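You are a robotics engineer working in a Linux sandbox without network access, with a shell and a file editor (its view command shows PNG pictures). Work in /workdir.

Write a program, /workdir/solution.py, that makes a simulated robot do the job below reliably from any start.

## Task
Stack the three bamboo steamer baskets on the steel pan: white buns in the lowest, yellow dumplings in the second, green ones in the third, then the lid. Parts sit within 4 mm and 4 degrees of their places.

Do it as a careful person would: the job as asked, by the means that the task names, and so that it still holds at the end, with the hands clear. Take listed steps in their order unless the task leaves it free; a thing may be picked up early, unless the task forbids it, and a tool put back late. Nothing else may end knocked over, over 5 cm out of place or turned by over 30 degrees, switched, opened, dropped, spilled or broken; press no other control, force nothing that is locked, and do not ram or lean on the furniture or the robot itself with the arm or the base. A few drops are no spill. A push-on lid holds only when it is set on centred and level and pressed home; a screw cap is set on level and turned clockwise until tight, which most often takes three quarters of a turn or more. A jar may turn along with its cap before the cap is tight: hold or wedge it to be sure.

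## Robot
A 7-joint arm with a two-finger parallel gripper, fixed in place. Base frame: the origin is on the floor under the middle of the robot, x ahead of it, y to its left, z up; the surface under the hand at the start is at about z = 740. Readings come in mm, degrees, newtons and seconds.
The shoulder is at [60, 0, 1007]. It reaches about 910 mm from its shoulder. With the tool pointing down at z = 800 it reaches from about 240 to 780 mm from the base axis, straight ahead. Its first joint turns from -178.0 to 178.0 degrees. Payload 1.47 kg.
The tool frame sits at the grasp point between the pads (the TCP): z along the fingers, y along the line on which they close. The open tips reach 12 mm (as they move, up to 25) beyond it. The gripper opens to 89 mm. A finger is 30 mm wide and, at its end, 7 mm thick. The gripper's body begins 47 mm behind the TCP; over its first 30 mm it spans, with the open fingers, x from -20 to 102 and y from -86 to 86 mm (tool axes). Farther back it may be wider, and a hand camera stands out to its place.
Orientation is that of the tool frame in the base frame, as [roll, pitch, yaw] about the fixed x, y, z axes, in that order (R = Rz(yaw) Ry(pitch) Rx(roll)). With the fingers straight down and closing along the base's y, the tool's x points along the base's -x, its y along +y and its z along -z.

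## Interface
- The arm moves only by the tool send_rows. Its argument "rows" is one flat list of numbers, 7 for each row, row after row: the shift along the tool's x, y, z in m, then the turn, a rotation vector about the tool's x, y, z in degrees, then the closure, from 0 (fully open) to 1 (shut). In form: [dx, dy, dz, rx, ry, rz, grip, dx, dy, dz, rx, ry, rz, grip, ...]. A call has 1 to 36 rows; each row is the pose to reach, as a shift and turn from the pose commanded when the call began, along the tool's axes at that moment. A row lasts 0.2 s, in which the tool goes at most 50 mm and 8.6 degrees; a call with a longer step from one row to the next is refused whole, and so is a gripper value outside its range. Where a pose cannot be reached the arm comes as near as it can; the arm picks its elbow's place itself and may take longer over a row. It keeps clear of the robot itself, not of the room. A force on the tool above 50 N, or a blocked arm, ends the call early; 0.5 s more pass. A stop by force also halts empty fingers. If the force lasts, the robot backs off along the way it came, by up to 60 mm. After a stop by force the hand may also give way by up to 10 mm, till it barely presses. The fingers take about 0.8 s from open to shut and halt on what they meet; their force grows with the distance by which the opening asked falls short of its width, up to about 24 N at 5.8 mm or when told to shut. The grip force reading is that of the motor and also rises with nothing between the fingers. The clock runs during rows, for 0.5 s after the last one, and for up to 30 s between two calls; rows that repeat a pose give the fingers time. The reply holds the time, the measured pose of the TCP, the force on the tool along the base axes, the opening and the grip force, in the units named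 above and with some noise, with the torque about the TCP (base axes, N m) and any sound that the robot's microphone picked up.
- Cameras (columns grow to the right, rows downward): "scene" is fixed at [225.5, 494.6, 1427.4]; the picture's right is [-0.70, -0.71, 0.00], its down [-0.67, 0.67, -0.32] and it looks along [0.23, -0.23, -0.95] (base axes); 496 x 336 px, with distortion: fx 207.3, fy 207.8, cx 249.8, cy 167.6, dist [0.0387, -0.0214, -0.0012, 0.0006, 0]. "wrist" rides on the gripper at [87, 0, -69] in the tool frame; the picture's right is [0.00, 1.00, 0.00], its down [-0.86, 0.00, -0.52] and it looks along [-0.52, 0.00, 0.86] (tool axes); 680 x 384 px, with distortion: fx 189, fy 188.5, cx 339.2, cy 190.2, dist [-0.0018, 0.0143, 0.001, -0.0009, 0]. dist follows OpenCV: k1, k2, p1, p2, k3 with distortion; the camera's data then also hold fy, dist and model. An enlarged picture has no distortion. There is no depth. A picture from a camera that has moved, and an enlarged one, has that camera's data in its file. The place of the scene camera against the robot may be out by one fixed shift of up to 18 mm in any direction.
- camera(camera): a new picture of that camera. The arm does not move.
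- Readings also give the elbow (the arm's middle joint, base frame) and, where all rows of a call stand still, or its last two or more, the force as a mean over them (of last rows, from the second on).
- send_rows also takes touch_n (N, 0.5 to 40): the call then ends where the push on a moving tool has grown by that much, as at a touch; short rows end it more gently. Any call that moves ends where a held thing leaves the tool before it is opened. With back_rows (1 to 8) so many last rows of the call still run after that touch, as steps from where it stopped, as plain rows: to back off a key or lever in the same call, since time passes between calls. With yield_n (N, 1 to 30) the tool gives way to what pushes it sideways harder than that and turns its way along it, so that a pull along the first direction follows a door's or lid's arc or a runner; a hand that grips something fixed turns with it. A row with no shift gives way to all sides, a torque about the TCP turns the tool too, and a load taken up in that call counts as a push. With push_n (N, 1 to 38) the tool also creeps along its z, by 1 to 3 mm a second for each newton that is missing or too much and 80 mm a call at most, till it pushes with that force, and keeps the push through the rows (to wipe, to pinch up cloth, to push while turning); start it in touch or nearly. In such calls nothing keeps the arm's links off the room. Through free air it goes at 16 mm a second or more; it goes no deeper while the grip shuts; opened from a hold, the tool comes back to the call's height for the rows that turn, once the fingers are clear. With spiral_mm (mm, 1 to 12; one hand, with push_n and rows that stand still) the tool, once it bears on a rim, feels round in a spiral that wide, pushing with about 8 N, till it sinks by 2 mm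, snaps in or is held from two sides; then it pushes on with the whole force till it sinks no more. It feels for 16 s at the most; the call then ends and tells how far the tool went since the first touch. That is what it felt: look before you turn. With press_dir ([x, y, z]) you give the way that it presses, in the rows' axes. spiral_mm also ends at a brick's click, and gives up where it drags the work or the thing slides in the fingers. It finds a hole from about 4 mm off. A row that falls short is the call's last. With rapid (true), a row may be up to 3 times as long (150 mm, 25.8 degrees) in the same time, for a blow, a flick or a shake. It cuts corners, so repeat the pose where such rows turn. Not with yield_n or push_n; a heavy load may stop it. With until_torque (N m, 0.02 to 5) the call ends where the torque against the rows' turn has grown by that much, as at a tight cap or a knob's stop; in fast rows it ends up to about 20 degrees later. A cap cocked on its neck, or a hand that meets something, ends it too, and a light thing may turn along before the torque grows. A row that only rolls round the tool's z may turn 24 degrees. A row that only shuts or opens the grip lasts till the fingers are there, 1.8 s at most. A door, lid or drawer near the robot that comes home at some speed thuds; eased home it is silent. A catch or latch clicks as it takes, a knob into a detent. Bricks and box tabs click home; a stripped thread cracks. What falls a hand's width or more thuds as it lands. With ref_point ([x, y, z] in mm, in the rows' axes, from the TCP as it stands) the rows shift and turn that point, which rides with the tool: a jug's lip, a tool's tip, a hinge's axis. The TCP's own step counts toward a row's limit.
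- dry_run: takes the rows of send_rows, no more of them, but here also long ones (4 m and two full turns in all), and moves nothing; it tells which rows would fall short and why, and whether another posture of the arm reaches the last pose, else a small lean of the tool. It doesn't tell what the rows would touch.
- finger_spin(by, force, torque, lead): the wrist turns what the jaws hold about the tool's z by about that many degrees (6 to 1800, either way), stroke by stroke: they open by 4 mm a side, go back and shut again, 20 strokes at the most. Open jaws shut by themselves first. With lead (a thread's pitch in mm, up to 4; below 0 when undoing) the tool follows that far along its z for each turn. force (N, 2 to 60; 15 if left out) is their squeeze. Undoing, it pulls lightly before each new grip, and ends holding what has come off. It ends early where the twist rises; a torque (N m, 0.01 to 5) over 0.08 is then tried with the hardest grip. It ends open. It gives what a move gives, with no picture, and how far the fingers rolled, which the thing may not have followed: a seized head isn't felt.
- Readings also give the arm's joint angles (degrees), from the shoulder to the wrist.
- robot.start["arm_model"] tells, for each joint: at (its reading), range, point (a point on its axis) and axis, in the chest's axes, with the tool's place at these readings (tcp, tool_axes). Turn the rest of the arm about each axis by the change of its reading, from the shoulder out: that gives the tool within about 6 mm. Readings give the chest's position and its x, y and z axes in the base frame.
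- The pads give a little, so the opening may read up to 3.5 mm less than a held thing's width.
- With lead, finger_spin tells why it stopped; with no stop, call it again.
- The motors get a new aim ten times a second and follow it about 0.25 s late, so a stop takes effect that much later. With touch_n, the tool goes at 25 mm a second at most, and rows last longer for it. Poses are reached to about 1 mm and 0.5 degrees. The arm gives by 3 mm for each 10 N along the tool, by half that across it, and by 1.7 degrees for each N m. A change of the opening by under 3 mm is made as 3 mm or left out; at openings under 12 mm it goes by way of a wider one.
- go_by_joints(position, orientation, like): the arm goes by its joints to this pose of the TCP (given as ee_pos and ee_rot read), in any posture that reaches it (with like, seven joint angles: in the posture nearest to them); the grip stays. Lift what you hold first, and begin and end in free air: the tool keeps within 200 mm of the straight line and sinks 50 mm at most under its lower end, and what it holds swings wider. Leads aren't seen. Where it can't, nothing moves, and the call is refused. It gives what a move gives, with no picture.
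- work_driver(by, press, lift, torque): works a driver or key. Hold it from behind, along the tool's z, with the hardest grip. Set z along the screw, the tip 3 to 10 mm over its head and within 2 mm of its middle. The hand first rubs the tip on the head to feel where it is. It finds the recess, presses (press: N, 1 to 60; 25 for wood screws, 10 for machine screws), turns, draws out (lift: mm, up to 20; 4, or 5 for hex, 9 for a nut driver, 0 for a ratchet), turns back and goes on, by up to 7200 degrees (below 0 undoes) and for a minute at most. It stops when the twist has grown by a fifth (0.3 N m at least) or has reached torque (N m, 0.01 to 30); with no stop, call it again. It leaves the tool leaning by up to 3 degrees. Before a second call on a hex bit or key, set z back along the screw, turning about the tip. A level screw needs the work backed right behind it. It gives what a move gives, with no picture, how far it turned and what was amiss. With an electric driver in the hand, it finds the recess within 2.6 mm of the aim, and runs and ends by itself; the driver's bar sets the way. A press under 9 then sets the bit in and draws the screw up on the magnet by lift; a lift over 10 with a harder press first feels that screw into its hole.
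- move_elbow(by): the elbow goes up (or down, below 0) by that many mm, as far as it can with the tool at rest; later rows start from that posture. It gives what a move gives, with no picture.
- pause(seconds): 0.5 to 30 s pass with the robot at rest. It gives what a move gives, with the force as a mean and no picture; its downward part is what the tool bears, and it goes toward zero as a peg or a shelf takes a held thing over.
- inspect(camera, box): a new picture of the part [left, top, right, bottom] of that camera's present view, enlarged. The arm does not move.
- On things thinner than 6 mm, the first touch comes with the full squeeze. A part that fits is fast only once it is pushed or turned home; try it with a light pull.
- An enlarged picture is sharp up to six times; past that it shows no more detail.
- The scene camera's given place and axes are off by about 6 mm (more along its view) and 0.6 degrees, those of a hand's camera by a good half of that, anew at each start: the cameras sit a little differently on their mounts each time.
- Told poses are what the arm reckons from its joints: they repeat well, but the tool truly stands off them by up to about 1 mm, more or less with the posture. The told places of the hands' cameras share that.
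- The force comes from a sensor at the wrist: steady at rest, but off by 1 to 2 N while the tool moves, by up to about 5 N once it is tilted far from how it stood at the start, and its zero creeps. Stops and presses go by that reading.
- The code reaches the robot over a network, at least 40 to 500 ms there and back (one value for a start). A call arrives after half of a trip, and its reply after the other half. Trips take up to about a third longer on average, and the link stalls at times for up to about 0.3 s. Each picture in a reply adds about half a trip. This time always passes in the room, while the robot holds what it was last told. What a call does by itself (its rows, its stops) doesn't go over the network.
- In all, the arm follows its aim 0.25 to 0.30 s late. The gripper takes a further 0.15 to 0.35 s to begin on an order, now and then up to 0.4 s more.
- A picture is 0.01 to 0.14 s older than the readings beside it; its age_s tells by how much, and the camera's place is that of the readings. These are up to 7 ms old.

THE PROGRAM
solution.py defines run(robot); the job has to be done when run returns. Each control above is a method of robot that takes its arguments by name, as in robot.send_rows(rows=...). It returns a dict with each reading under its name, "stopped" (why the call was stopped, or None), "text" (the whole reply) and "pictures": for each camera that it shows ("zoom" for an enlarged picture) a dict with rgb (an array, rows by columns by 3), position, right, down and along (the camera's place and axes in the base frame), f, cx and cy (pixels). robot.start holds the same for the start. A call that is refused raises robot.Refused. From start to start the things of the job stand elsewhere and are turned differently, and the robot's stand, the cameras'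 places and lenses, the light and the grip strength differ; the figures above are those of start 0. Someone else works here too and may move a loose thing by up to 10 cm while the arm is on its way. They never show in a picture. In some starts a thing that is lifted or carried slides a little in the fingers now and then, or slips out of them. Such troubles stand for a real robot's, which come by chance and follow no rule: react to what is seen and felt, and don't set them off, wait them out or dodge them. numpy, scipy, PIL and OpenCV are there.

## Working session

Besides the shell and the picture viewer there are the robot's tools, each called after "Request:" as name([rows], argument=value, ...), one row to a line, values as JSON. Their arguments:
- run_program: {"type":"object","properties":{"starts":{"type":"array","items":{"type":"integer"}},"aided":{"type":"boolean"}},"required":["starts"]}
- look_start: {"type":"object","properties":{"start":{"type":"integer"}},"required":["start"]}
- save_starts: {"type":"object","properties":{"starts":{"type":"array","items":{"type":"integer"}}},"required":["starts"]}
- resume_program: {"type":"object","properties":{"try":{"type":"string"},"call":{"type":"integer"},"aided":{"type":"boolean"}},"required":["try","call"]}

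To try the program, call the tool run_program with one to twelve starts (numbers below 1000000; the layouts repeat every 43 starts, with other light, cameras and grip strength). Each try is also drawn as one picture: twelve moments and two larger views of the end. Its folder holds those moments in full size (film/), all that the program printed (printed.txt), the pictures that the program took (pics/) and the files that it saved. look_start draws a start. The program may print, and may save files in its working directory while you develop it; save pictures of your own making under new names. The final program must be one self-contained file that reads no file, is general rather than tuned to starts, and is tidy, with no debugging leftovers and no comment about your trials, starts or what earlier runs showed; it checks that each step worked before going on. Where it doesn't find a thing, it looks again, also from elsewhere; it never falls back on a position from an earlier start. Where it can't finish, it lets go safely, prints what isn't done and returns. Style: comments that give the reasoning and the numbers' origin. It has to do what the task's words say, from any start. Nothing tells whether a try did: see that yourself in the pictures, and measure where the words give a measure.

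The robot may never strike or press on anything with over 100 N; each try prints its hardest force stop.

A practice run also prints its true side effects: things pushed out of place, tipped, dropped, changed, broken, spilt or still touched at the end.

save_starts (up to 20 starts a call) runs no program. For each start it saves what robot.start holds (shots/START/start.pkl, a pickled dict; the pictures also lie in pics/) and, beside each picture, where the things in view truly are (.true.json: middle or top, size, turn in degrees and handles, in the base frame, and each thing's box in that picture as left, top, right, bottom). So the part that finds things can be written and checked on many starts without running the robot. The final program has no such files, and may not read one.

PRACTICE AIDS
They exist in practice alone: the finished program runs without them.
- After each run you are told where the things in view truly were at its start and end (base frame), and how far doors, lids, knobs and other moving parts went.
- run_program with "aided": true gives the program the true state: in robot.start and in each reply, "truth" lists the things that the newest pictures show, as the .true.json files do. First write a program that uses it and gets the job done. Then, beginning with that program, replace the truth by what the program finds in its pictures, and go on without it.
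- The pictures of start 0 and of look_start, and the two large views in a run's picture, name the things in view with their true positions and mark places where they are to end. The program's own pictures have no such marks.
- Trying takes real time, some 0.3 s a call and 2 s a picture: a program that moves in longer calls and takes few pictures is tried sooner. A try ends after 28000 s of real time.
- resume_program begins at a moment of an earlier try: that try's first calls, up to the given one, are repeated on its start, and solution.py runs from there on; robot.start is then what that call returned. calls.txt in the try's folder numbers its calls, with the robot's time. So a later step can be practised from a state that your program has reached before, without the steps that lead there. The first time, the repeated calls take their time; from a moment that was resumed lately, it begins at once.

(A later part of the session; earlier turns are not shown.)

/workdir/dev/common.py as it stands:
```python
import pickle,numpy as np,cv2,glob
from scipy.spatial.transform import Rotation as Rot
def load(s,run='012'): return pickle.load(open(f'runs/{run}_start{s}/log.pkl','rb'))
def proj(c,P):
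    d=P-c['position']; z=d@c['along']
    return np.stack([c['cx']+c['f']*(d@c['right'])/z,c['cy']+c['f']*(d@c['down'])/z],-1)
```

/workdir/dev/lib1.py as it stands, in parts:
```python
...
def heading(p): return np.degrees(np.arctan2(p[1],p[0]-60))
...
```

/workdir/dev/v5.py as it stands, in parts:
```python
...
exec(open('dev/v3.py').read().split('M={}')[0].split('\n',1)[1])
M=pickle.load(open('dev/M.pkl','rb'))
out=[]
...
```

```bash
mkdir -p /workdir/src && cd /workdir && cat > src/a_base.py <<'E'
"""Build the dim sum steamer: pan, basket, buns, basket, yellow dumplings, basket, green dumplings, lid.

Everything is found with the wrist camera, which is first calibrated on the spot. Each thing is
looked at again right before it is gripped and after it is set down, and is gripped anew if it
does not sit as the leaflet draws it. Lengths are in mm and angles in degrees.

A pose is a 4x4 matrix with z up. A thing's origin is the middle of its foot. The hand's origin
is the TCP, with x towards the wrist camera and y along the line on which the fingers close.
"""
from dataclasses import dataclass

import cv2
import numpy as np
from scipy.ndimage import gaussian_filter1d
from scipy.optimize import least_squares
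from scipy.spatial import ConvexHull
from scipy.spatial.transform import Rotation


class Trouble(Exception):
    """The job cannot be finished."""


class Again(Exception):
    """A step did not work out: look again and repeat it."""


# ---------------------------------------------------------------- geometry

def pose(x=0.0, y=0.0, z=0.0, yaw=0.0, lean=0.0, roll=0.0):
    """Poses from numbers or arrays. A positive lean raises the +x side, a positive roll the +y side."""
    x, y, z, yaw, lean, roll = np.broadcast_arrays(x, y, z, yaw, lean, roll)
    angles = np.stack([yaw, -lean, roll], -1).reshape(-1, 3)
    out = np.zeros(x.shape + (4, 4))
    out[..., :3, :3] = Rotation.from_euler("ZYX", angles, degrees=True).as_matrix().reshape(x.shape + (3, 3))
    out[..., 3] = np.stack([x, y, z, np.ones(x.shape)], -1)
    return out


def numbers(at):
    """x, y, z, yaw, lean and roll of one pose."""
    yaw, pitch, roll = Rotation.from_matrix(at[:3, :3]).as_euler("ZYX", degrees=True)
    return np.array([*at[:3, 3], yaw, -pitch, roll])


def moved(at, points):
    """Points of a pose's own frame in the base frame (for many poses: one set for each)."""
    return points @ np.swapaxes(at[..., :3, :3], -1, -2) + at[..., None, :3, 3]


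def raised(at, by):
    return pose(z=by) @ at


def yaw_of(at):
    return np.degrees(np.arctan2(at[..., 1, 0], at[..., 0, 0]))


def tilt_of(at):
    return np.degrees(np.arccos(np.clip(at[..., 2, 2], -1, 1)))


def apart(a, b):
    """Level distance between two poses."""
    return np.linalg.norm(a[..., :2, 3] - b[..., :2, 3], axis=-1)


def wrap(angle, period=360):
    return (angle + period / 2) % period - period / 2


def unit(angle):
    """Level unit vectors at these headings."""
    a = np.radians(angle)
    return np.stack([np.cos(a), np.sin(a), np.zeros_like(a)], -1)


def every(*choices):
    """All combinations of the choices, as one flat array for each."""
    return [grid.ravel() for grid in np.meshgrid(*choices, indexing="ij")]


# ---------------------------------------------------------------- the things

@dataclass(frozen=True)
class Kind:
    name: str
    radius: float
    height: float
    period: float = 0    # the turn after which it looks the same; 0 if it is round
    rings: tuple = ()    # (radius, height) of the circular edges that show from above
    width: float = 0     # between the pads, not squeezed
    hold: float = 0      # the opening asked for to hold it
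    tips: float = 0      # the fingertips' height over its foot when it is gripped
    places: tuple = ()   # headings of a food's places in the basket, from the pan's x axis
    spread: float = 0    # their distance from the basket's middle


# Sizes are measured on the things. The places are read off the leaflet's drawings: the pan's handles
# lie along its y axis, and so do the baskets' slats. Food dents at 7 N; its holds give about 3 N.
# A green dumpling is widest at its foot and has to be gripped there. A yellow one is gripped high, so
# that the thick part of the fingers passes over its neighbours.
PAN = Kind("pan", 79, 54, 180, ((78.4, 54), (64.9, 54), (62.8, 52)))
BASKET = Kind("basket", 69, 57, 180, ((69.3, 57), (64.2, 57), (62.6, 55)), width=8, tips=29)
LID = Kind("lid", 69, 53, 180, ((69.2, 24.5), (64.2, 24.5)), width=26, tips=33)
BUN = Kind("white bun", 22, 31, width=44, hold=39, tips=4, places=(-90, 30, 150), spread=32)
YELLOW = Kind("yellow dumpling", 16.5, 32, 0, ((11.5, 27), (3.2, 31.5)), width=33, hold=28, tips=12,
              places=(-67.5, 22.5, 112.5, 202.5), spread=32)
GREEN = Kind("green dumpling", 26, 28, 360, width=28, hold=24, tips=2, places=(-90, 30, 150), spread=33.5)
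FOODS = (BUN, YELLOW, GREEN)

NEST = 8                 # a basket's or the lid's foot sinks this far into what is under it
BASKET_FLOOR = 11        # top of the slats over the foot
WALL_MIDDLE = 65.3       # radius at which flat pads meet a basket's wall
DOT_HEIGHT = 31.3        # middle of the red dot on a yellow dumpling
TRAY_HALF = (100, 145)   # half the tray's width and length
TRAY_FLOOR, TRAY_RIM = 4, 12


@dataclass(eq=False)
class Thing:
    kind: Kind
    at: np.ndarray


def bun_body():
    """Points on a bun: a dome, widest 9 mm over its flat foot."""
    around, rise = every(np.arange(0, 360, 10), np.radians(np.arange(-30, 90, 10)))
    radius = 22.3 * np.cos(rise) ** np.where(rise > 0, 0.85, 1)
    return unit(around) * radius[:, None] + np.outer(9 + np.where(rise > 0, 19, 18) * np.sin(rise), (0, 0, 1))


def green_body():
    """Points on a green dumpling: long along x, bulging towards -y, with a crest on top."""
    along = np.sin(np.linspace(-np.pi / 2, np.pi / 2, 25))
    full = np.maximum(1 - along ** 2, 0)
    x, middle, half, crest = 25.2 * along, 3.5 - 3.9 * full, 14 * full ** 0.46, 24.5 * full ** 0.41
    layers = [(side * wide, z) for side in (-1, 1) for wide, z in ((0.85, 0), (1, 4.3), (0.94, 4.3 + 0.24 * crest))]
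    return np.vstack([np.c_[x, middle + wide * half, z + 0 * x] for wide, z in layers + [(0, 4.3 + crest)]])


BODIES = {BUN: bun_body(), GREEN: green_body()}


# ---------------------------------------------------------------- the hand's shape

OPEN = 88.8                          # widest opening; the opening falls linearly with the closure
TOOL = np.diag([1.0, -1, -1, 1])     # turns the hand's frame into the robot's tool frame, and back


def tip_length(gap):
    """How far the fingertips reach under the TCP; they swing on links (measured by touch)."""
    return np.interp(gap, (0, 13, 27, 34, 44, 58, 71, 89), (24.5, 25, 24.8, 24.6, 23.8, 21.6, 18.4, 12.3))


def finger_boxes(gap):
    """Both fingers as boxes (low corner, high corner); they thicken in steps from the tip up."""
    tip, steps = -tip_length(gap), ((7, 0, 17), (10.5, 17, 40), (15.5, 40, 55), (28, 55, 70), (42, 70, 85))
    return [((-15, side * gap / 2, tip + low), (15, side * (gap / 2 + thick), tip + high))
            for side in (-1, 1) for thick, low, high in steps]


# The gripper's body, the camera, the box opposite the camera and the wrist.
BODY_BOXES = [((-25, -55, 47), (25, 55, 70)), ((25, -22, 47), (105, 22, 70)),
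              ((-70, -22, 65), (-25, 22, 70)), ((-50, -55, 100), (50, 55, 160))]


def undersides(boxes, step):
    """Points on the boxes' lower faces, which is where the hand would meet things that stand on the counter."""
    def spaced(a, b):
        return np.linspace(a, b, int(np.ceil(abs(b - a) / step)) + 1)
    return np.vstack([np.column_stack(every(spaced(low[0], high[0]), spaced(low[1], high[1]), [low[2]]))
                      for low, high in boxes])


def hand_points(gap):
    """Points of the slim ends of the fingers, and points of the bulk above them."""
    boxes = finger_boxes(gap)
    slim = [box for box in boxes if box[0][2] + tip_length(gap) < 50]
    return undersides(slim, 7.5), undersides([box for box in boxes if box not in slim] + BODY_BOXES, 22)


E
cat > src/b_vision.py <<'E'
# ---------------------------------------------------------------- pictures

def log_colours(rgb):
    """Brightness, red over green and green over blue, as logarithms: the last two ignore light and shade."""
    level = np.log(cv2.GaussianBlur(rgb.astype(np.float32), (0, 0), 0.7) + 6)
    return np.dstack([level.mean(2), level[..., 0] - level[..., 1], level[..., 1] - level[..., 2]])


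def colour_cast(picture):
    """The camera's cast. Counter and walls are grey and fill most of a wide picture."""
    colours = log_colours(picture["rgb"])
    rows, columns = colours.shape[:2]
    cast = np.median(colours[:rows * 3 // 5, columns // 7:-columns // 7], axis=(0, 1))
    return cast * np.float32([0, 1, 1])


# Measured (red over green, green over blue): bamboo (0.2, 0.37), tray (-0.14, -0.24), bun (0.02, 0.05),
# green dumpling (-0.2, 0.5), a yellow dumpling's pink top (0.2, 0.07) and its red dot (0.76, 0.65).
def is_bamboo(c):
    return (c[..., 1] > 0.04) & (c[..., 1] < 0.45) & (c[..., 2] > 0.2) & (c[..., 2] < 0.7)


def is_blue(c):
    return c[..., 1] + c[..., 2] < -0.19


def is_grey(c):
    return (np.abs(c[..., 1]) < 0.12) & (c[..., 2] > -0.1) & (c[..., 2] < 0.2)


def is_green(c):
    return (c[..., 1] < -0.06) & (c[..., 2] > 0.2)


def is_pink(c):
    return (c[..., 1] > 0.08) & (c[..., 1] > c[..., 2] - 0.03)


def is_dot(c):
    return (c[..., 1] > 0.48) & (c[..., 2] > 0.25)


def camera_pose(picture):
    at = np.eye(4)
    at[:3] = np.column_stack([picture[key] for key in ("right", "down", "along", "position")])
    return at


def pixels(picture, camera, points):
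    """Where points show in a picture taken from this camera pose, and their depth."""
    local = (points - camera[:3, 3]) @ camera[:3, :3]
    depth = np.maximum(local[..., 2], 1.0)
    # The lens model only holds within the picture, whose corners lie about 2.1 focal lengths out.
    x, y = np.clip(local[..., 0] / depth, -2.2, 2.2), np.clip(local[..., 1] / depth, -2.2, 2.2)
    k1, k2, p1, p2, k3 = picture.get("dist", (0,) * 5)
    r2 = x * x + y * y
    gain = 1 + r2 * (k1 + r2 * (k2 + r2 * k3))
    x, y = x * gain + 2 * p1 * x * y + p2 * (r2 + 2 * x * x), y * gain + 2 * p2 * x * y + p1 * (r2 + 2 * y * y)
    return np.stack([picture["cx"] + picture["f"] * x, picture["cy"] + picture.get("fy", picture["f"]) * y], -1), depth


class View:
    """A picture with its camera; `mount` is the camera's true pose within the pose that the robot tells."""

    def __init__(self, picture, cast, mount=np.eye(4)):
        self.picture = picture
        self.camera = camera_pose(picture) @ mount
        self.colours = log_colours(picture["rgb"]) - cast
        self.clear = np.ones(self.colours.shape[:2], np.float32)

    def project(self, points):
        return pixels(self.picture, self.camera, points)[0]

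    def grain(self, points):
        """The size of a pixel at these points."""
        return pixels(self.picture, self.camera, points)[1] / self.picture["f"]

    def hide(self, points):
        """Disregard the part of the picture that a convex body of these points covers."""
        cv2.fillConvexPoly(self.clear, cv2.convexHull(self.project(points).astype(np.int32)), 0.0)

    def sample(self, points):
        """Colours at a 2D array of points, and whether each point is in clear view."""
        where = self.project(points).astype(np.float32)
        return (cv2.remap(self.colours, where, None, cv2.INTER_LINEAR, borderMode=cv2.BORDER_REPLICATE),
                cv2.remap(self.clear, where, None, cv2.INTER_LINEAR) > 0.99)


class Plan:
    """A view redrawn as if seen straight from above, true to scale at the height of `centre`."""

    def __init__(self, view, centre, half, step):
        self.step = step
        offsets = np.arange(-half, half + step / 2, step)
        self.x, self.y = np.meshgrid(offsets, offsets)
        self.points = np.dstack([self.x, self.y, 0 * self.x]) + centre
        self.colours, self.seen = view.sample(self.points)

    def slopes(self, blur):
        """Gradients of the three colour channels as complex numbers, whose angle is a heading."""
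        smooth = cv2.GaussianBlur(self.colours, (0, 0), blur / self.step)
        dy, dx = np.gradient(smooth, self.step, axis=(0, 1))
        return dx + 1j * dy

    def blobs(self, mask, least, most):
        """The points of each connected patch whose area lies in this range."""
        count, labels, stats, _ = cv2.connectedComponentsWithStats((mask & self.seen).astype(np.uint8))
        return [self.points[labels == i] for i in range(1, count)
                if least <= stats[i, cv2.CC_STAT_AREA] * self.step ** 2 <= most]

    def circles(self, radii, least):
        """Centres round which the edges run along circles of these radii, the best first."""
        slopes = self.slopes(max(self.step, 1.0))
        # Squaring makes dark-to-light and light-to-dark alike; 0.012 per mm is the slope of mere grain.
        field = (slopes ** 2).sum(2) / ((np.abs(slopes) ** 2).sum(2) + 0.012 ** 2) * self.seen
        n = int(max(radii) / self.step) + 3
        offset = self.step * (np.arange(-n, n + 1) + 1j * np.arange(-n, n + 1)[:, None])
        band = sum(np.exp(-((np.abs(offset) - r) / (1.5 * self.step)) ** 2) for r in radii)
        band /= band.sum()
        kernel = band * np.exp(2j * np.angle(offset))

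        def summed(image, weights):
            return cv2.filter2D(image.astype(np.float32), -1, weights, borderType=cv2.BORDER_CONSTANT)
        share = summed(self.seen, band)
        score = (summed(field.real, kernel.real) + summed(field.imag, kernel.imag)) / np.maximum(share, 0.5)
        peaks = (score >= cv2.dilate(score, np.ones((n, n), np.uint8))) & (score > least)
        return self.points[peaks][np.argsort(-score[peaks])]


# ---------------------------------------------------------------- finding things

def outline(view, kind, at):
    """A thing's edges in its own frame: points (station, edge, xyz) and an outward direction per station."""
    if kind.rings:
        normals = unit(np.arange(0, 360, 3.0))
        return np.stack([normals * r + (0, 0, z) for r, z in kind.rings], 1), normals
    body = BODIES[kind]
    corners = body[ConvexHull(view.project(moved(at, body))).vertices]
    corners = np.vstack([corners, corners[:1]])
    length = np.r_[0, np.cumsum(np.linalg.norm(np.diff(corners, axis=0), axis=1))]
    points = np.column_stack([np.interp(np.linspace(0, length[-1], 72, endpoint=False), length, c) for c in corners.T])
    eye = (np.linalg.inv(at) @ view.camera)[:3, 3]
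    normals = np.cross(np.roll(points, -1, 0) - np.roll(points, 1, 0), points - eye)
    normals *= np.sign(((points - body.mean(0)) * normals).sum(1))[:, None] / np.linalg.norm(normals, axis=1)[:, None]
    return points[:, None], normals


def edge_offsets(view, points, normals, reach):
    """For each station: how far along its normal the edges fit best, how strong they are, and if it is in view."""
    grain = float(np.median(view.grain(points)))
    step = max(0.15, 0.4 * grain)
    shifts = np.arange(-reach - 2 * grain - 1, reach + 2 * grain + 1, step)
    lines = points[:, :, None] + normals[:, None, None] * shifts[:, None]
    colours, seen = view.sample(lines.reshape(-1, len(shifts), 3))
    slope = gaussian_filter1d(colours, max(0.3, 0.8 * grain) / step, axis=1, order=1, mode="nearest") / step
    # The square root lets several faint edges in the right spacing outweigh a single strong one.
    strength = np.sqrt(np.linalg.norm(slope * (1, 1.5, 1.5), axis=2)).reshape(lines.shape[:3]).mean(1)
    best = np.argmax(strength * (np.abs(shifts) <= reach) * (1 - 0.2 * (shifts / reach) ** 2), axis=1)
    return shifts[best], strength[np.arange(len(best)), best], seen.reshape(lines.shape[:3]).all((1, 2))


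LEVEL, TURNED, LOOSE = (0, 1), (0, 1, 3), (0, 1, 2, 4, 5)   # which of a pose's six numbers a fit may change


def fit(view, kind, at, free=LEVEL, reaches=(7, 4, 2.5), edges=outline):
    """Shift a pose until the thing's edges lie on the picture's. Gives it and the share of the edges that agree."""
    q, free, share = numbers(at), list(free), 0.0
    for reach in reaches:
        at = pose(*q)
        own, normals = edges(view, kind, at)
        points, normals = moved(at, own), normals @ at[:3, :3].T
        offsets, strength, seen = edge_offsets(view, points, normals, reach)
        if seen.mean() < 0.25:
            return at, 0.0
        own, points, normals, offsets = own[seen, 0], points[seen, 0], normals[seen], offsets[seen]
        found = view.project(points + normals * offsets[:, None])
        # Misses are taken across the edge in the picture, and scaled to mm at the thing.
        across = view.project(points + np.cross(normals, at[:3, 2]) * bool(kind.rings)) - view.project(points)
        out = view.project(points + normals) - view.project(points)
        out -= across * ((out * across).sum(1) / ((across ** 2).sum(1) + 1e-9))[:, None]
        out *= (view.grain(points) / np.linalg.norm(out, axis=1))[:, None]
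        start = q.copy()

        def misses(x):
            # The last unknown grows the outline: blur makes a bright thing look a little larger.
            q[free] = start[free] + x[:-1]
            return np.r_[((view.project(moved(pose(*q), own)) - found) * out).sum(1) + x[-1], 0.01 * x[:-1], x[-1]]
        solved = least_squares(misses, np.zeros(len(free) + 1), loss="cauchy", f_scale=reach / 6, x_scale=1.0,
                               xtol=1e-3, ftol=1e-4)
        miss = np.abs(misses(solved.x)[:len(own)])
        close = 0.6 + 0.5 * view.grain(points)
        share = float(np.mean((miss < close) & (strength[seen] > 0.1))) * (abs(solved.x[-1]) < 2 * close.mean())
    return pose(*q), share


def share_of(view, test, at, radii, height):
    """The share of points on these circles round a pose whose colour passes a test."""
    colours, seen = view.sample(moved(at, np.stack([unit(np.arange(0, 360, 10)) * r + (0, 0, height) for r in radii])))
    return test(colours)[seen].mean() if seen.any() else 0.0


def looks_like(view, kind, at):
    """Whether the colours within a fitted outline are those of this kind of thing."""
    if kind is PAN:
        return share_of(view, is_grey, at, (68, 72, 76), PAN.height) > 0.7
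    if kind is BUN:
        return share_of(view, is_grey, at, (4, 9, 14), 20) > 0.8
    if kind is YELLOW:
        return share_of(view, is_pink, at, (6, 8), 29) > 0.6
    if kind is GREEN:
        return share_of(view, is_green, at, (3, 7), 14) > 0.8
    rim = kind.rings[0][1]
    if share_of(view, is_bamboo, at, (66,), rim) < 0.7:
        return False
    # The lid is as bright as its rim all over; a basket's shaded inside is far darker (by about 0.6).
    colours, seen = view.sample(moved(at, np.stack([unit(np.arange(0, 360, 5)) * r + (0, 0, rim) for r in (66.5, 25, 35, 45, 50)])))
    if not seen[1:].any():
        return False
    hollow = np.median(colours[0, seen[0], 0]) - np.percentile(colours[1:, :, 0][seen[1:]], 30) > 0.25
    return hollow == (kind is BASKET)


def refind(view, kind, at):
    """The exact pose of a thing that stands within a few mm of this one, or None."""
    at, share = fit(view, kind, at, TURNED if kind is GREEN else LEVEL)
    return at if share > 0.6 and looks_like(view, kind, at) else None


def find(view, kind, centre, half):
    """Poses of all things of a kind that stand at the height of `centre` and within `half` of it."""
    height = {BUN: 11, GREEN: 8, YELLOW: DOT_HEIGHT}.get(kind) or kind.rings[0][1]
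    step = max(0.5 if kind is YELLOW else 1.0, (half + kind.radius) / 350)
    plan = Plan(view, np.add(centre, (0, 0, height)), half + kind.radius, step)
    if kind is YELLOW:
        guesses = [pose(*blob.mean(0)) for blob in plan.blobs(is_dot(plan.colours), 10, 110)]
    elif kind is GREEN:
        guesses = [pose(*blob.mean(0), long_axis(blob)) for blob in plan.blobs(is_green(plan.colours), 600, 2600)]
    else:
        radii = [BUN.radius + 0.7] if kind is BUN else [r for r, _ in kind.rings[:2]]
        guesses = [pose(*point) for point in plan.circles(radii, 0.3)[:12]]
    found = []
    for guess in guesses:
        guess = raised(guess, -height)
        if kind is GREEN:
            guess = right_way_round(view, guess)
        at = refind(view, kind, guess)
        if at is not None and all(apart(at, other) > kind.radius / 2 for other in found):
            found.append(at)
    return found


def long_axis(points):
    spread = points[:, :2] - points[:, :2].mean(0)
    return np.degrees(np.angle(((spread[:, 0] + 1j * spread[:, 1]) ** 2).sum())) / 2


def right_way_round(view, at):
    """Of a green dumpling's two possible headings, the one whose bulge is on the side where the picture has it."""
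    fits = [fit(view, GREEN, at @ pose(yaw=turn), TURNED) for turn in (0, 180)]
    return max(fits, key=lambda result: result[1])[0]


def edge_heading(view, at, height, radii, blur, fold):
    """The heading across the edges in a ring round a pose; they repeat `fold` times in a full turn."""
    plan = Plan(view, moved(at, np.array([[0, 0, height]]))[0], radii[1] + 3 * blur, 0.5)
    slope = plan.slopes(blur)[..., 0]
    radius = np.hypot(plan.x, plan.y)
    use = plan.seen & (radius >= radii[0]) & (radius < radii[1])
    return np.degrees(np.angle((np.abs(slope) ** 2 * np.exp(1j * fold * np.angle(slope)))[use].sum())) / fold


def handle_outline(view, kind, at):
    """The pan's two wire handles, laid out as `outline` does: both sides of each straight piece."""
    pieces = [((-14, 104.5), (14, 104.5)), ((20.5, 85), (18.5, 99)), ((-20.5, 85), (-18.5, 99))]
    points, normals = [], []
    for side in (-1, 1):
        for a, b in side * np.array(pieces):
            normal = np.array([b[1] - a[1], a[0] - b[0], 0]) / np.linalg.norm(b - a)
            for p in np.linspace(a, b, 10):
                points.append([np.r_[p, 39] + normal * edge for edge in (-2.3, 2.3)])
                normals.append(normal)
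    return np.array(points), np.array(normals)


def with_heading(view, kind, at):
    """The pose turned to the pan's handles, a basket's slats or the lid's weave, as seen from above."""
    if kind is BASKET:
        yaw = edge_heading(view, at, BASKET_FLOOR, (0, 46), 0.7, 2)
    elif kind is LID:
        # The weave's squares give the axes; its broad stripes, which run at 45 degrees, tell x from y.
        squares, stripes = edge_heading(view, at, 27, (20, 54), 0.5, 4), edge_heading(view, at, 27, (20, 50), 4, 2) + 45
        yaw = stripes + wrap(squares - stripes, 90)
    else:
        own, normals = handle_outline(view, kind, at)

        def agreement(yaw):
            trial = pose(*at[:3, 3], yaw)
            _, strength, seen = edge_offsets(view, moved(trial, own), normals @ trial[:3, :3].T, 0.8)
            return (strength * seen).sum()
        yaw = max(np.arange(0, 180, 1.5), key=agreement)
        yaw = max(yaw + np.arange(-1.5, 1.6, 0.25), key=agreement)
    q = numbers(at)
    return pose(*q[:3], yaw) if tilt_of(at) < 0.1 else at @ pose(yaw=yaw - q[3])


def find_tray(view, centre, half):
    """The tray's pose from its blue patch, or None unless its whole outline is in view."""
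    plan = Plan(view, np.add(centre, (0, 0, TRAY_RIM - 2)), half, max(1.0, half / 400))
    blue = cv2.morphologyEx(is_blue(plan.colours).astype(np.uint8), cv2.MORPH_OPEN, np.ones((3, 3), np.uint8))
    for blob in plan.blobs(blue > 0, 25e3, 75e3):
        middle, size, yaw = cv2.minAreaRect(blob[:, :2].astype(np.float32))
        if np.abs(np.sort(size) - 2 * np.array(TRAY_HALF)).max() < 14:
            return pose(*middle, centre[2], yaw + 90 * (size[0] > size[1]))
    return None


E
cat > dev/t1.py <<'E'
import sys,time; sys.path.insert(0,'dev')
from common import *
exec(open('src/a_base.py').read()+open('src/b_vision.py').read())
np.set_printoptions(precision=1,suppress=True,linewidth=200)
M=pickle.load(open('dev/M.pkl','rb'))
K={'pan':PAN,'basket':BASKET,'lid':LID,'bun':BUN,'open':YELLOW,'cres':GREEN}
_fit=fit
def fit(*a,**k):
    global last
    r=_fit(*a,**k); last=r[1]; return r
for s in M:
    L=load(s)['log']; T=L[0]['truth']; m=M[s][0]
    mount=np.eye(4); mount[:3,3]=m[:3]; mount[:3,:3]=Rot.from_rotvec(m[3:],degrees=True).as_matrix().T
    cast=colour_cast(L[0]['pic'])
    def rep(v,n,c,half,head=False):
        k=K[n]; t0=time.time(); F=find(v,k,c,half); out=[]
        for at in F:
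            t=min((t for t in T if n in t['name']),key=lambda t:np.linalg.norm(at[:2,3]-t['centre'][:2]))
            refind(v,k,at)
            if head and k.period==180: at=with_heading(v,k,at)
            out.append('(%.1f %.1f%s q%.2f)'%(*(at[:2,3]-t['centre'][:2]),' a%.1f'%wrap(yaw_of(at)-t['yaw'],k.period) if k.period==360 or head and k.period else '',last))
        return n[:3]+' '+''.join(out)+' %.1fs '%(time.time()-t0)
    v=View(L[0]['pic'],cast,mount)
    tr=find_tray(v,(400,400,740),650)
    print(s,'OVER',*[rep(v,n,(400,400,740),600) for n in ('pan','basket','lid')],'tray',None if tr is None else numbers(tr)[:4])
    v=View(L[1]['pic'],cast,mount)
    print('   CAL',*[rep(v,n,(*L[1]['P'][:2],744),200) for n in ('bun','open','cres')])
    print('   CLOSE',*[rep(View(e['pic'],cast,mount),e['tag'],(*e['P'][:2],740+4*(K[e['tag']] in FOODS)),20,True) for e in L if e['tag'] in K])
E
python3 dev/t1.py
```

```text
21 OVER pan (1.2 -0.1 q0.97)(-99.6 -170.5 q1.00)(249.6 -12.7 q0.83)(-146.3 -325.2 q0.78) 0.5s  bas (3.3 -1.7 q1.00)(4.2 -1.2 q0.93)(1.3 -2.1 q1.00) 0.4s  lid (1.6 0.7 q0.91) 0.4s  tray [188.1 657.9 740.  150.3]
   CAL bun (2.0 -0.8 q1.00)(2.2 -1.1 q1.00) 0.3s  ope (1.3 -0.2 q0.98)(1.1 -0.7 q1.00)(1.1 -0.0 q0.94)(1.8 -0.7 q0.97) 0.2s  cre (0.9 -0.2 a-0.6 q1.00)(-0.1 0.8 a-0.2 q1.00) 0.2s 
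   CLOSE bun (0.5 -1.2 q1.00) 0.1s  ope (1.0 -0.4 q1.00) 0.0s  cre (1.8 -0.6 a-0.9 q1.00) 0.1s  pan (1.4 -1.9 a-1.0 q1.00) 0.1s  bas (1.5 -1.1 a-0.8 q1.00) 0.1s  bas (0.5 -1.9 a-0.9 q1.00) 0.1s  lid (0.2 -0.9 a0.0 q1.00) 0.1s 
18 OVER pan (-0.1 1.8 q1.00)(-138.4 -123.5 q1.00)(-304.3 -199.3 q0.90) 0.3s  bas (3.7 3.2 q0.93)(3.7 3.3 q0.98)(1.4 3.1 q0.96) 0.4s  lid (262.2 1.0 q0.99)(-0.2 3.5 q1.00)(372.7 -152.5 q0.92) 0.4s  tray [362.8 532.5 740.  123.6]
   CAL bun (0.0 1.8 q1.00)(0.3 1.5 q1.00) 0.4s  ope (-0.2 1.4 q0.97)(-0.3 0.9 q0.99)(0.1 1.0 q0.87)(-0.2 0.9 q0.84) 0.3s  cre (0.5 1.5 a0.3 q1.00)(-0.4 1.2 a0.8 q1.00) 0.2s 
   CLOSE bun (-0.8 0.9 q1.00) 0.1s  ope (-0.1 0.6 q1.00) 0.1s  cre (-0.1 -0.1 a-0.2 q0.96) 0.1s  pan (0.6 1.3 a-0.2 q1.00) 0.1s  bas (0.8 1.6 a-0.4 q1.00) 0.1s  bas (0.3 1.3 a0.5 q1.00) 0.1s  lid (-0.0 1.9 a-0.1 q1.00) 0.1s 
3 OVER pan (-2.3 -2.0 q1.00)(-141.7 -109.1 q1.00)(182.2 66.3 q0.81)(32.8 203.2 q0.62)(-28.2 261.2 q0.80)(120.7 123.6 q0.68)(-266.4 -205.1 q0.87) 0.5s  bas (1.9 -0.6 q1.00)(0.4 -0.2 q0.99)(3.4 0.1 q0.97) 0.5s  lid (-0.1 -0.2 q1.00)(309.5 -195.0 q0.99) 0.4s  tray [300.5 525.2 740.  136.4]
   CAL bun (-1.1 0.0 q1.00)(-0.5 -0.6 q1.00)(-58.4 -158.2 q0.59) 0.4s  ope (-1.0 -0.7 q1.00)(-1.2 -0.8 q1.00)(-0.6 -0.1 q1.00)(-0.7 -0.4 q0.99) 0.3s  cre (-1.1 -1.1 a-0.6 q1.00)(-1.2 -0.2 a-0.3 q1.00) 0.2s 
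   CLOSE bun (-1.5 -0.7 q1.00) 0.1s  ope (-1.0 -0.1 q1.00) 0.0s  cre (-0.7 -0.9 a-0.7 q1.00) 0.1s  pan (-1.2 -1.0 a-0.2 q1.00) 0.1s  bas (-1.3 -0.7 a-0.5 q1.00) 0.1s  bas (-0.7 -0.7 a0.0 q1.00) 0.2s  lid (-0.8 -1.0 a0.0 q1.00) 0.1s 
9 OVER pan (-0.9 -0.4 q0.98)(-120.5 -129.9 q1.00)(231.1 26.5 q0.76) 0.4s  bas (4.1 1.5 q1.00)(3.0 2.5 q1.00)(3.1 6.7 q0.92) 0.5s  lid (2.8 0.6 q0.95) 0.4s  tray [183.3 553.6 740.  120. ]
   CAL bun (-1.4 1.5 q1.00)(-0.8 1.3 q1.00)(-206.6 -84.7 q0.54) 0.4s  ope (-1.6 1.1 q1.00)(-1.6 0.1 q1.00)(-0.7 0.3 q1.00) 0.2s  cre (-0.8 1.1 a0.3 q1.00)(-1.5 0.6 a0.5 q1.00) 0.2s 
   CLOSE bun (-1.7 0.4 q1.00) 0.1s  ope (-1.8 1.0 q0.97) 0.0s  cre (-1.1 -0.0 a-0.3 q0.99) 0.1s  pan (-1.7 0.7 a0.0 q1.00) 0.1s  bas (-0.9 0.4 a-0.1 q1.00) 0.1s  bas (-0.8 0.8 a-0.1 q1.00) 0.1s  lid (-1.7 0.7 a-0.2 q1.00) 0.1s 
11 OVER pan (0.7 1.0 q1.00)(-123.3 -133.8 q0.97)(-98.7 -341.5 q0.68)(-179.8 479.3 q0.67)(127.0 -374.4 q0.71)(218.2 165.6 q0.67) 0.5s  bas (4.9 1.0 q1.00)(5.2 2.8 q0.98)(3.3 5.9 q0.91) 0.4s  lid (4.1 3.1 q1.00) 0.4s  tray [171.1 553.7 740.  122.5]
   CAL bun (0.9 1.9 q1.00)(2.0 1.4 q1.00) 0.3s  ope (0.6 1.3 q1.00)(1.0 2.0 q1.00)(0.9 2.2 q0.89) 0.2s  cre (0.6 1.4 a0.9 q1.00)(0.3 2.0 a1.3 q0.99) 0.2s 
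   CLOSE bun (0.7 0.3 q1.00) 0.1s  ope (0.5 1.2 q1.00) 0.0s  cre (0.3 0.8 a0.0 q0.99) 0.1s  pan (1.0 1.1 a-0.5 q1.00) 0.1s  bas (0.5 0.6 a-0.1 q1.00) 0.1s  bas (1.2 0.5 a0.3 q1.00) 0.1s  lid (-0.0 2.5 a0.1 q1.00) 0.1s 
7 OVER pan (-165.3 -84.3 q1.00)(2.7 -1.7 q1.00)(-128.2 513.8 q0.65) 0.4s  bas (5.5 -1.5 q1.00)(8.0 -6.6 q0.95)(5.2 -3.7 q1.00) 0.5s  lid (6.6 -0.4 q1.00)(341.3 -286.8 q0.97) 0.4s  tray [239.1 426.  740.  135. ]
   CAL bun (-0.9 -0.4 q1.00)(0.1 -0.1 q1.00) 0.4s  ope (-0.2 -0.5 q1.00)(-0.4 -1.4 q1.00)(-1.8 -1.8 q0.92) 0.3s  cre (0.0 -0.9 a0.7 q1.00)(0.1 -2.0 a1.0 q1.00) 0.2s 
   CLOSE bun (-1.7 -1.8 q1.00) 0.1s  ope (-0.9 -1.9 q0.92) 0.0s  cre (-1.6 -2.6 a0.3 q0.99) 0.1s  pan (-0.7 -1.0 a0.5 q1.00) 0.2s  bas (-0.7 0.3 a0.7 q1.00) 0.1s  bas (-0.4 0.4 a0.9 q1.00) 0.1s  lid (-1.3 -1.7 a0.9 q1.00) 0.1s 
```

```bash
cd /workdir; ls; ls src dev runs; cat src/a_base.py
```

```text
dev
pics
runs
shots
solution.py
src
start0
dev:
M.pkl
common.py
e1.py
e2.py
e3.py
e4.py
e5.py
e6.py
e7.py
leaf.png
lib0.py
lib1.py
m0.png
m1.png
m2.png
m3.png
mont.py
mz.py
rect.py
rect2.py
surv.py
t1.py
v1.py
v2.py
v3.py
v4.py
v5.py
z.png
z2.png

runs:
002_start1
005_start21
006_start17
007_start17
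008_start17
009_start17
010_start17
011_start17
012_start11
012_start18
012_start21
012_start3
012_start7
012_start9
013_start17

src:
a_base.py
b_vision.py
"""Build the dim sum steamer: pan, basket, buns, basket, yellow dumplings, basket, green dumplings, lid.

Everything is found with the wrist camera, which is first calibrated on the spot. Each thing is
looked at again right before it is gripped and after it is set down, and is gripped anew if it
does not sit as the leaflet draws it. Lengths are in mm and angles in degrees.

A pose is a 4x4 matrix with z up. A thing's origin is the middle of its foot. The hand's origin
is the TCP, with x towards the wrist camera and y along the line on which the fingers close.
"""
from dataclasses import dataclass

import cv2
import numpy as np
from scipy.ndimage import gaussian_filter1d
from scipy.optimize import least_squares
from scipy.spatial import ConvexHull
from scipy.spatial.transform import Rotation


class Trouble(Exception):
    """The job cannot be finished."""


    """A step did not work out: look again and repeat it."""


# ---------------------------------------------------------------- geometry

def pose(x=0.0, y=0.0, z=0.0, yaw=0.0, lean=0.0, roll=0.0):
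    """Poses from numbers or arrays. A positive lean raises the +x side, a positive roll the +y side."""
    x, y, z, yaw, lean, roll = np.broadcast_arrays(x, y, z, yaw, lean, roll)
    angles = np.stack([yaw, -lean, roll], -1).reshape(-1, 3)
    out = np.zeros(x.shape + (4, 4))
    out[..., :3, :3] = Rotation.from_euler("ZYX", angles, degrees=True).as_matrix().reshape(x.shape + (3, 3))
    out[..., 3] = np.stack([x, y, z, np.ones(x.shape)], -1)
    return out


def numbers(at):
    """x, y, z, yaw, lean and roll of one pose."""
    yaw, pitch, roll = Rotation.from_matrix(at[:3, :3]).as_euler("ZYX", degrees=True)
    return np.array([*at[:3, 3], yaw, -pitch, roll])


def moved(at, points):
    """Points of a pose's own frame in the base frame (for many poses: one set for each)."""
    return points @ np.swapaxes(at[..., :3, :3], -1, -2) + at[..., None, :3, 3]


def raised(at, by):
    return pose(z=by) @ at


def yaw_of(at):
    return np.degrees(np.arctan2(at[..., 1, 0], at[..., 0, 0]))


def tilt_of(at):
    return np.degrees(np.arccos(np.clip(at[..., 2, 2], -1, 1)))


def apart(a, b):
    """Level distance between two poses."""
    return np.linalg.norm(a[..., :2, 3] - b[..., :2, 3], axis=-1)


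def wrap(angle, period=360):
    return (angle + period / 2) % period - period / 2


def unit(angle):
    """Level unit vectors at these headings."""
    a = np.radians(angle)
    return np.stack([np.cos(a), np.sin(a), np.zeros_like(a)], -1)


def every(*choices):
    """All combinations of the choices, as one flat array for each."""
    return [grid.ravel() for grid in np.meshgrid(*choices, indexing="ij")]


# ---------------------------------------------------------------- the things

@dataclass(frozen=True)
class Kind:
    name: str
    radius: float
    height: float
    period: float = 0    # the turn after which it looks the same; 0 if it is round
    rings: tuple = ()    # (radius, height) of the circular edges that show from above
    width: float = 0     # between the pads, not squeezed
    hold: float = 0      # the opening asked for to hold it
    tips: float = 0      # the fingertips' height over its foot when it is gripped
    places: tuple = ()   # headings of a food's places in the basket, from the pan's x axis
    spread: float = 0    # their distance from the basket's middle


# Sizes are measured on the things. The places are read off the leaflet's drawings: the pan's handles
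# lie along its y axis, and so do the baskets' slats. Food dents at 7 N; its holds give about 3 N.
# A green dumpling is widest at its foot and has to be gripped there. A yellow one is gripped high, so
# that the thick part of the fingers passes over its neighbours.
PAN = Kind("pan", 79, 54, 180, ((78.4, 54), (64.9, 54), (62.8, 52)))
BASKET = Kind("basket", 69, 57, 180, ((69.3, 57), (64.2, 57), (62.6, 55)), width=8, tips=29)
LID = Kind("lid", 69, 53, 180, ((69.2, 24.5), (64.2, 24.5)), width=26, tips=33)
BUN = Kind("white bun", 22, 31, width=44, hold=39, tips=4, places=(-90, 30, 150), spread=32)
YELLOW = Kind("yellow dumpling", 16.5, 32, 0, ((11.5, 27), (3.2, 31.5)), width=33, hold=28, tips=12,
              places=(-67.5, 22.5, 112.5, 202.5), spread=32)
GREEN = Kind("green dumpling", 26, 28, 360, width=28, hold=24, tips=2, places=(-90, 30, 150), spread=33.5)
FOODS = (BUN, YELLOW, GREEN)

NEST = 8                 # a basket's or the lid's foot sinks this far into what is under it
BASKET_FLOOR = 11        # top of the slats over the foot
WALL_MIDDLE = 65.3       # radius at which flat pads meet a basket's wall
DOT_HEIGHT = 31.3        # middle of the red dot on a yellow dumpling
TRAY_HALF = (100, 145)   # half the tray's width and length
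TRAY_FLOOR, TRAY_RIM = 4, 12


@dataclass(eq=False)
class Thing:
    kind: Kind
    at: np.ndarray


def bun_body():
    """Points on a bun: a dome, widest 9 mm over its flat foot."""
    around, rise = every(np.arange(0, 360, 10), np.radians(np.arange(-30, 90, 10)))
    radius = 22.3 * np.cos(rise) ** np.where(rise > 0, 0.85, 1)
    return unit(around) * radius[:, None] + np.outer(9 + np.where(rise > 0, 19, 18) * np.sin(rise), (0, 0, 1))


def green_body():
    """Points on a green dumpling: long along x, bulging towards -y, with a crest on top."""
    along = np.sin(np.linspace(-np.pi / 2, np.pi / 2, 25))
    full = np.maximum(1 - along ** 2, 0)
    x, middle, half, crest = 25.2 * along, 3.5 - 3.9 * full, 14 * full ** 0.46, 24.5 * full ** 0.41
    layers = [(side * wide, z) for side in (-1, 1) for wide, z in ((0.85, 0), (1, 4.3), (0.94, 4.3 + 0.24 * crest))]
    return np.vstack([np.c_[x, middle + wide * half, z + 0 * x] for wide, z in layers + [(0, 4.3 + crest)]])


BODIES = {BUN: bun_body(), GREEN: green_body()}


# ---------------------------------------------------------------- the hand's shape

OPEN = 88.8                          # widest opening; the opening falls linearly with the closure
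TOOL = np.diag([1.0, -1, -1, 1])     # turns the hand's frame into the robot's tool frame, and back


def tip_length(gap):
    """How far the fingertips reach under the TCP; they swing on links (measured by touch)."""
    return np.interp(gap, (0, 13, 27, 34, 44, 58, 71, 89), (24.5, 25, 24.8, 24.6, 23.8, 21.6, 18.4, 12.3))


def finger_boxes(gap):
    """Both fingers as boxes (low corner, high corner); they thicken in steps from the tip up."""
    tip, steps = -tip_length(gap), ((7, 0, 17), (10.5, 17, 40), (15.5, 40, 55), (28, 55, 70), (42, 70, 85))
    return [((-15, side * gap / 2, tip + low), (15, side * (gap / 2 + thick), tip + high))
            for side in (-1, 1) for thick, low, high in steps]


# The gripper's body, the camera, the box opposite the camera and the wrist.
BODY_BOXES = [((-25, -55, 47), (25, 55, 70)), ((25, -22, 47), (105, 22, 70)),
              ((-70, -22, 65), (-25, 22, 70)), ((-50, -55, 100), (50, 55, 160))]


def undersides(boxes, step):
    """Points on the boxes' lower faces, which is where the hand would meet things that stand on the counter."""
    def spaced(a, b):
        return np.linspace(a, b, int(np.ceil(abs(b - a) / step)) + 1)
    return np.vstack([np.column_stack(every(spaced(low[0], high[0]), spaced(low[1], high[1]), [low[2]]))
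                      for low, high in boxes])


def hand_points(gap):
    """Points of the slim ends of the fingers, and points of the bulk above them."""
    boxes = finger_boxes(gap)
    slim = [box for box in boxes if box[0][2] + tip_length(gap) < 50]
    return undersides(slim, 7.5), undersides([box for box in boxes if box not in slim] + BODY_BOXES, 22)
```

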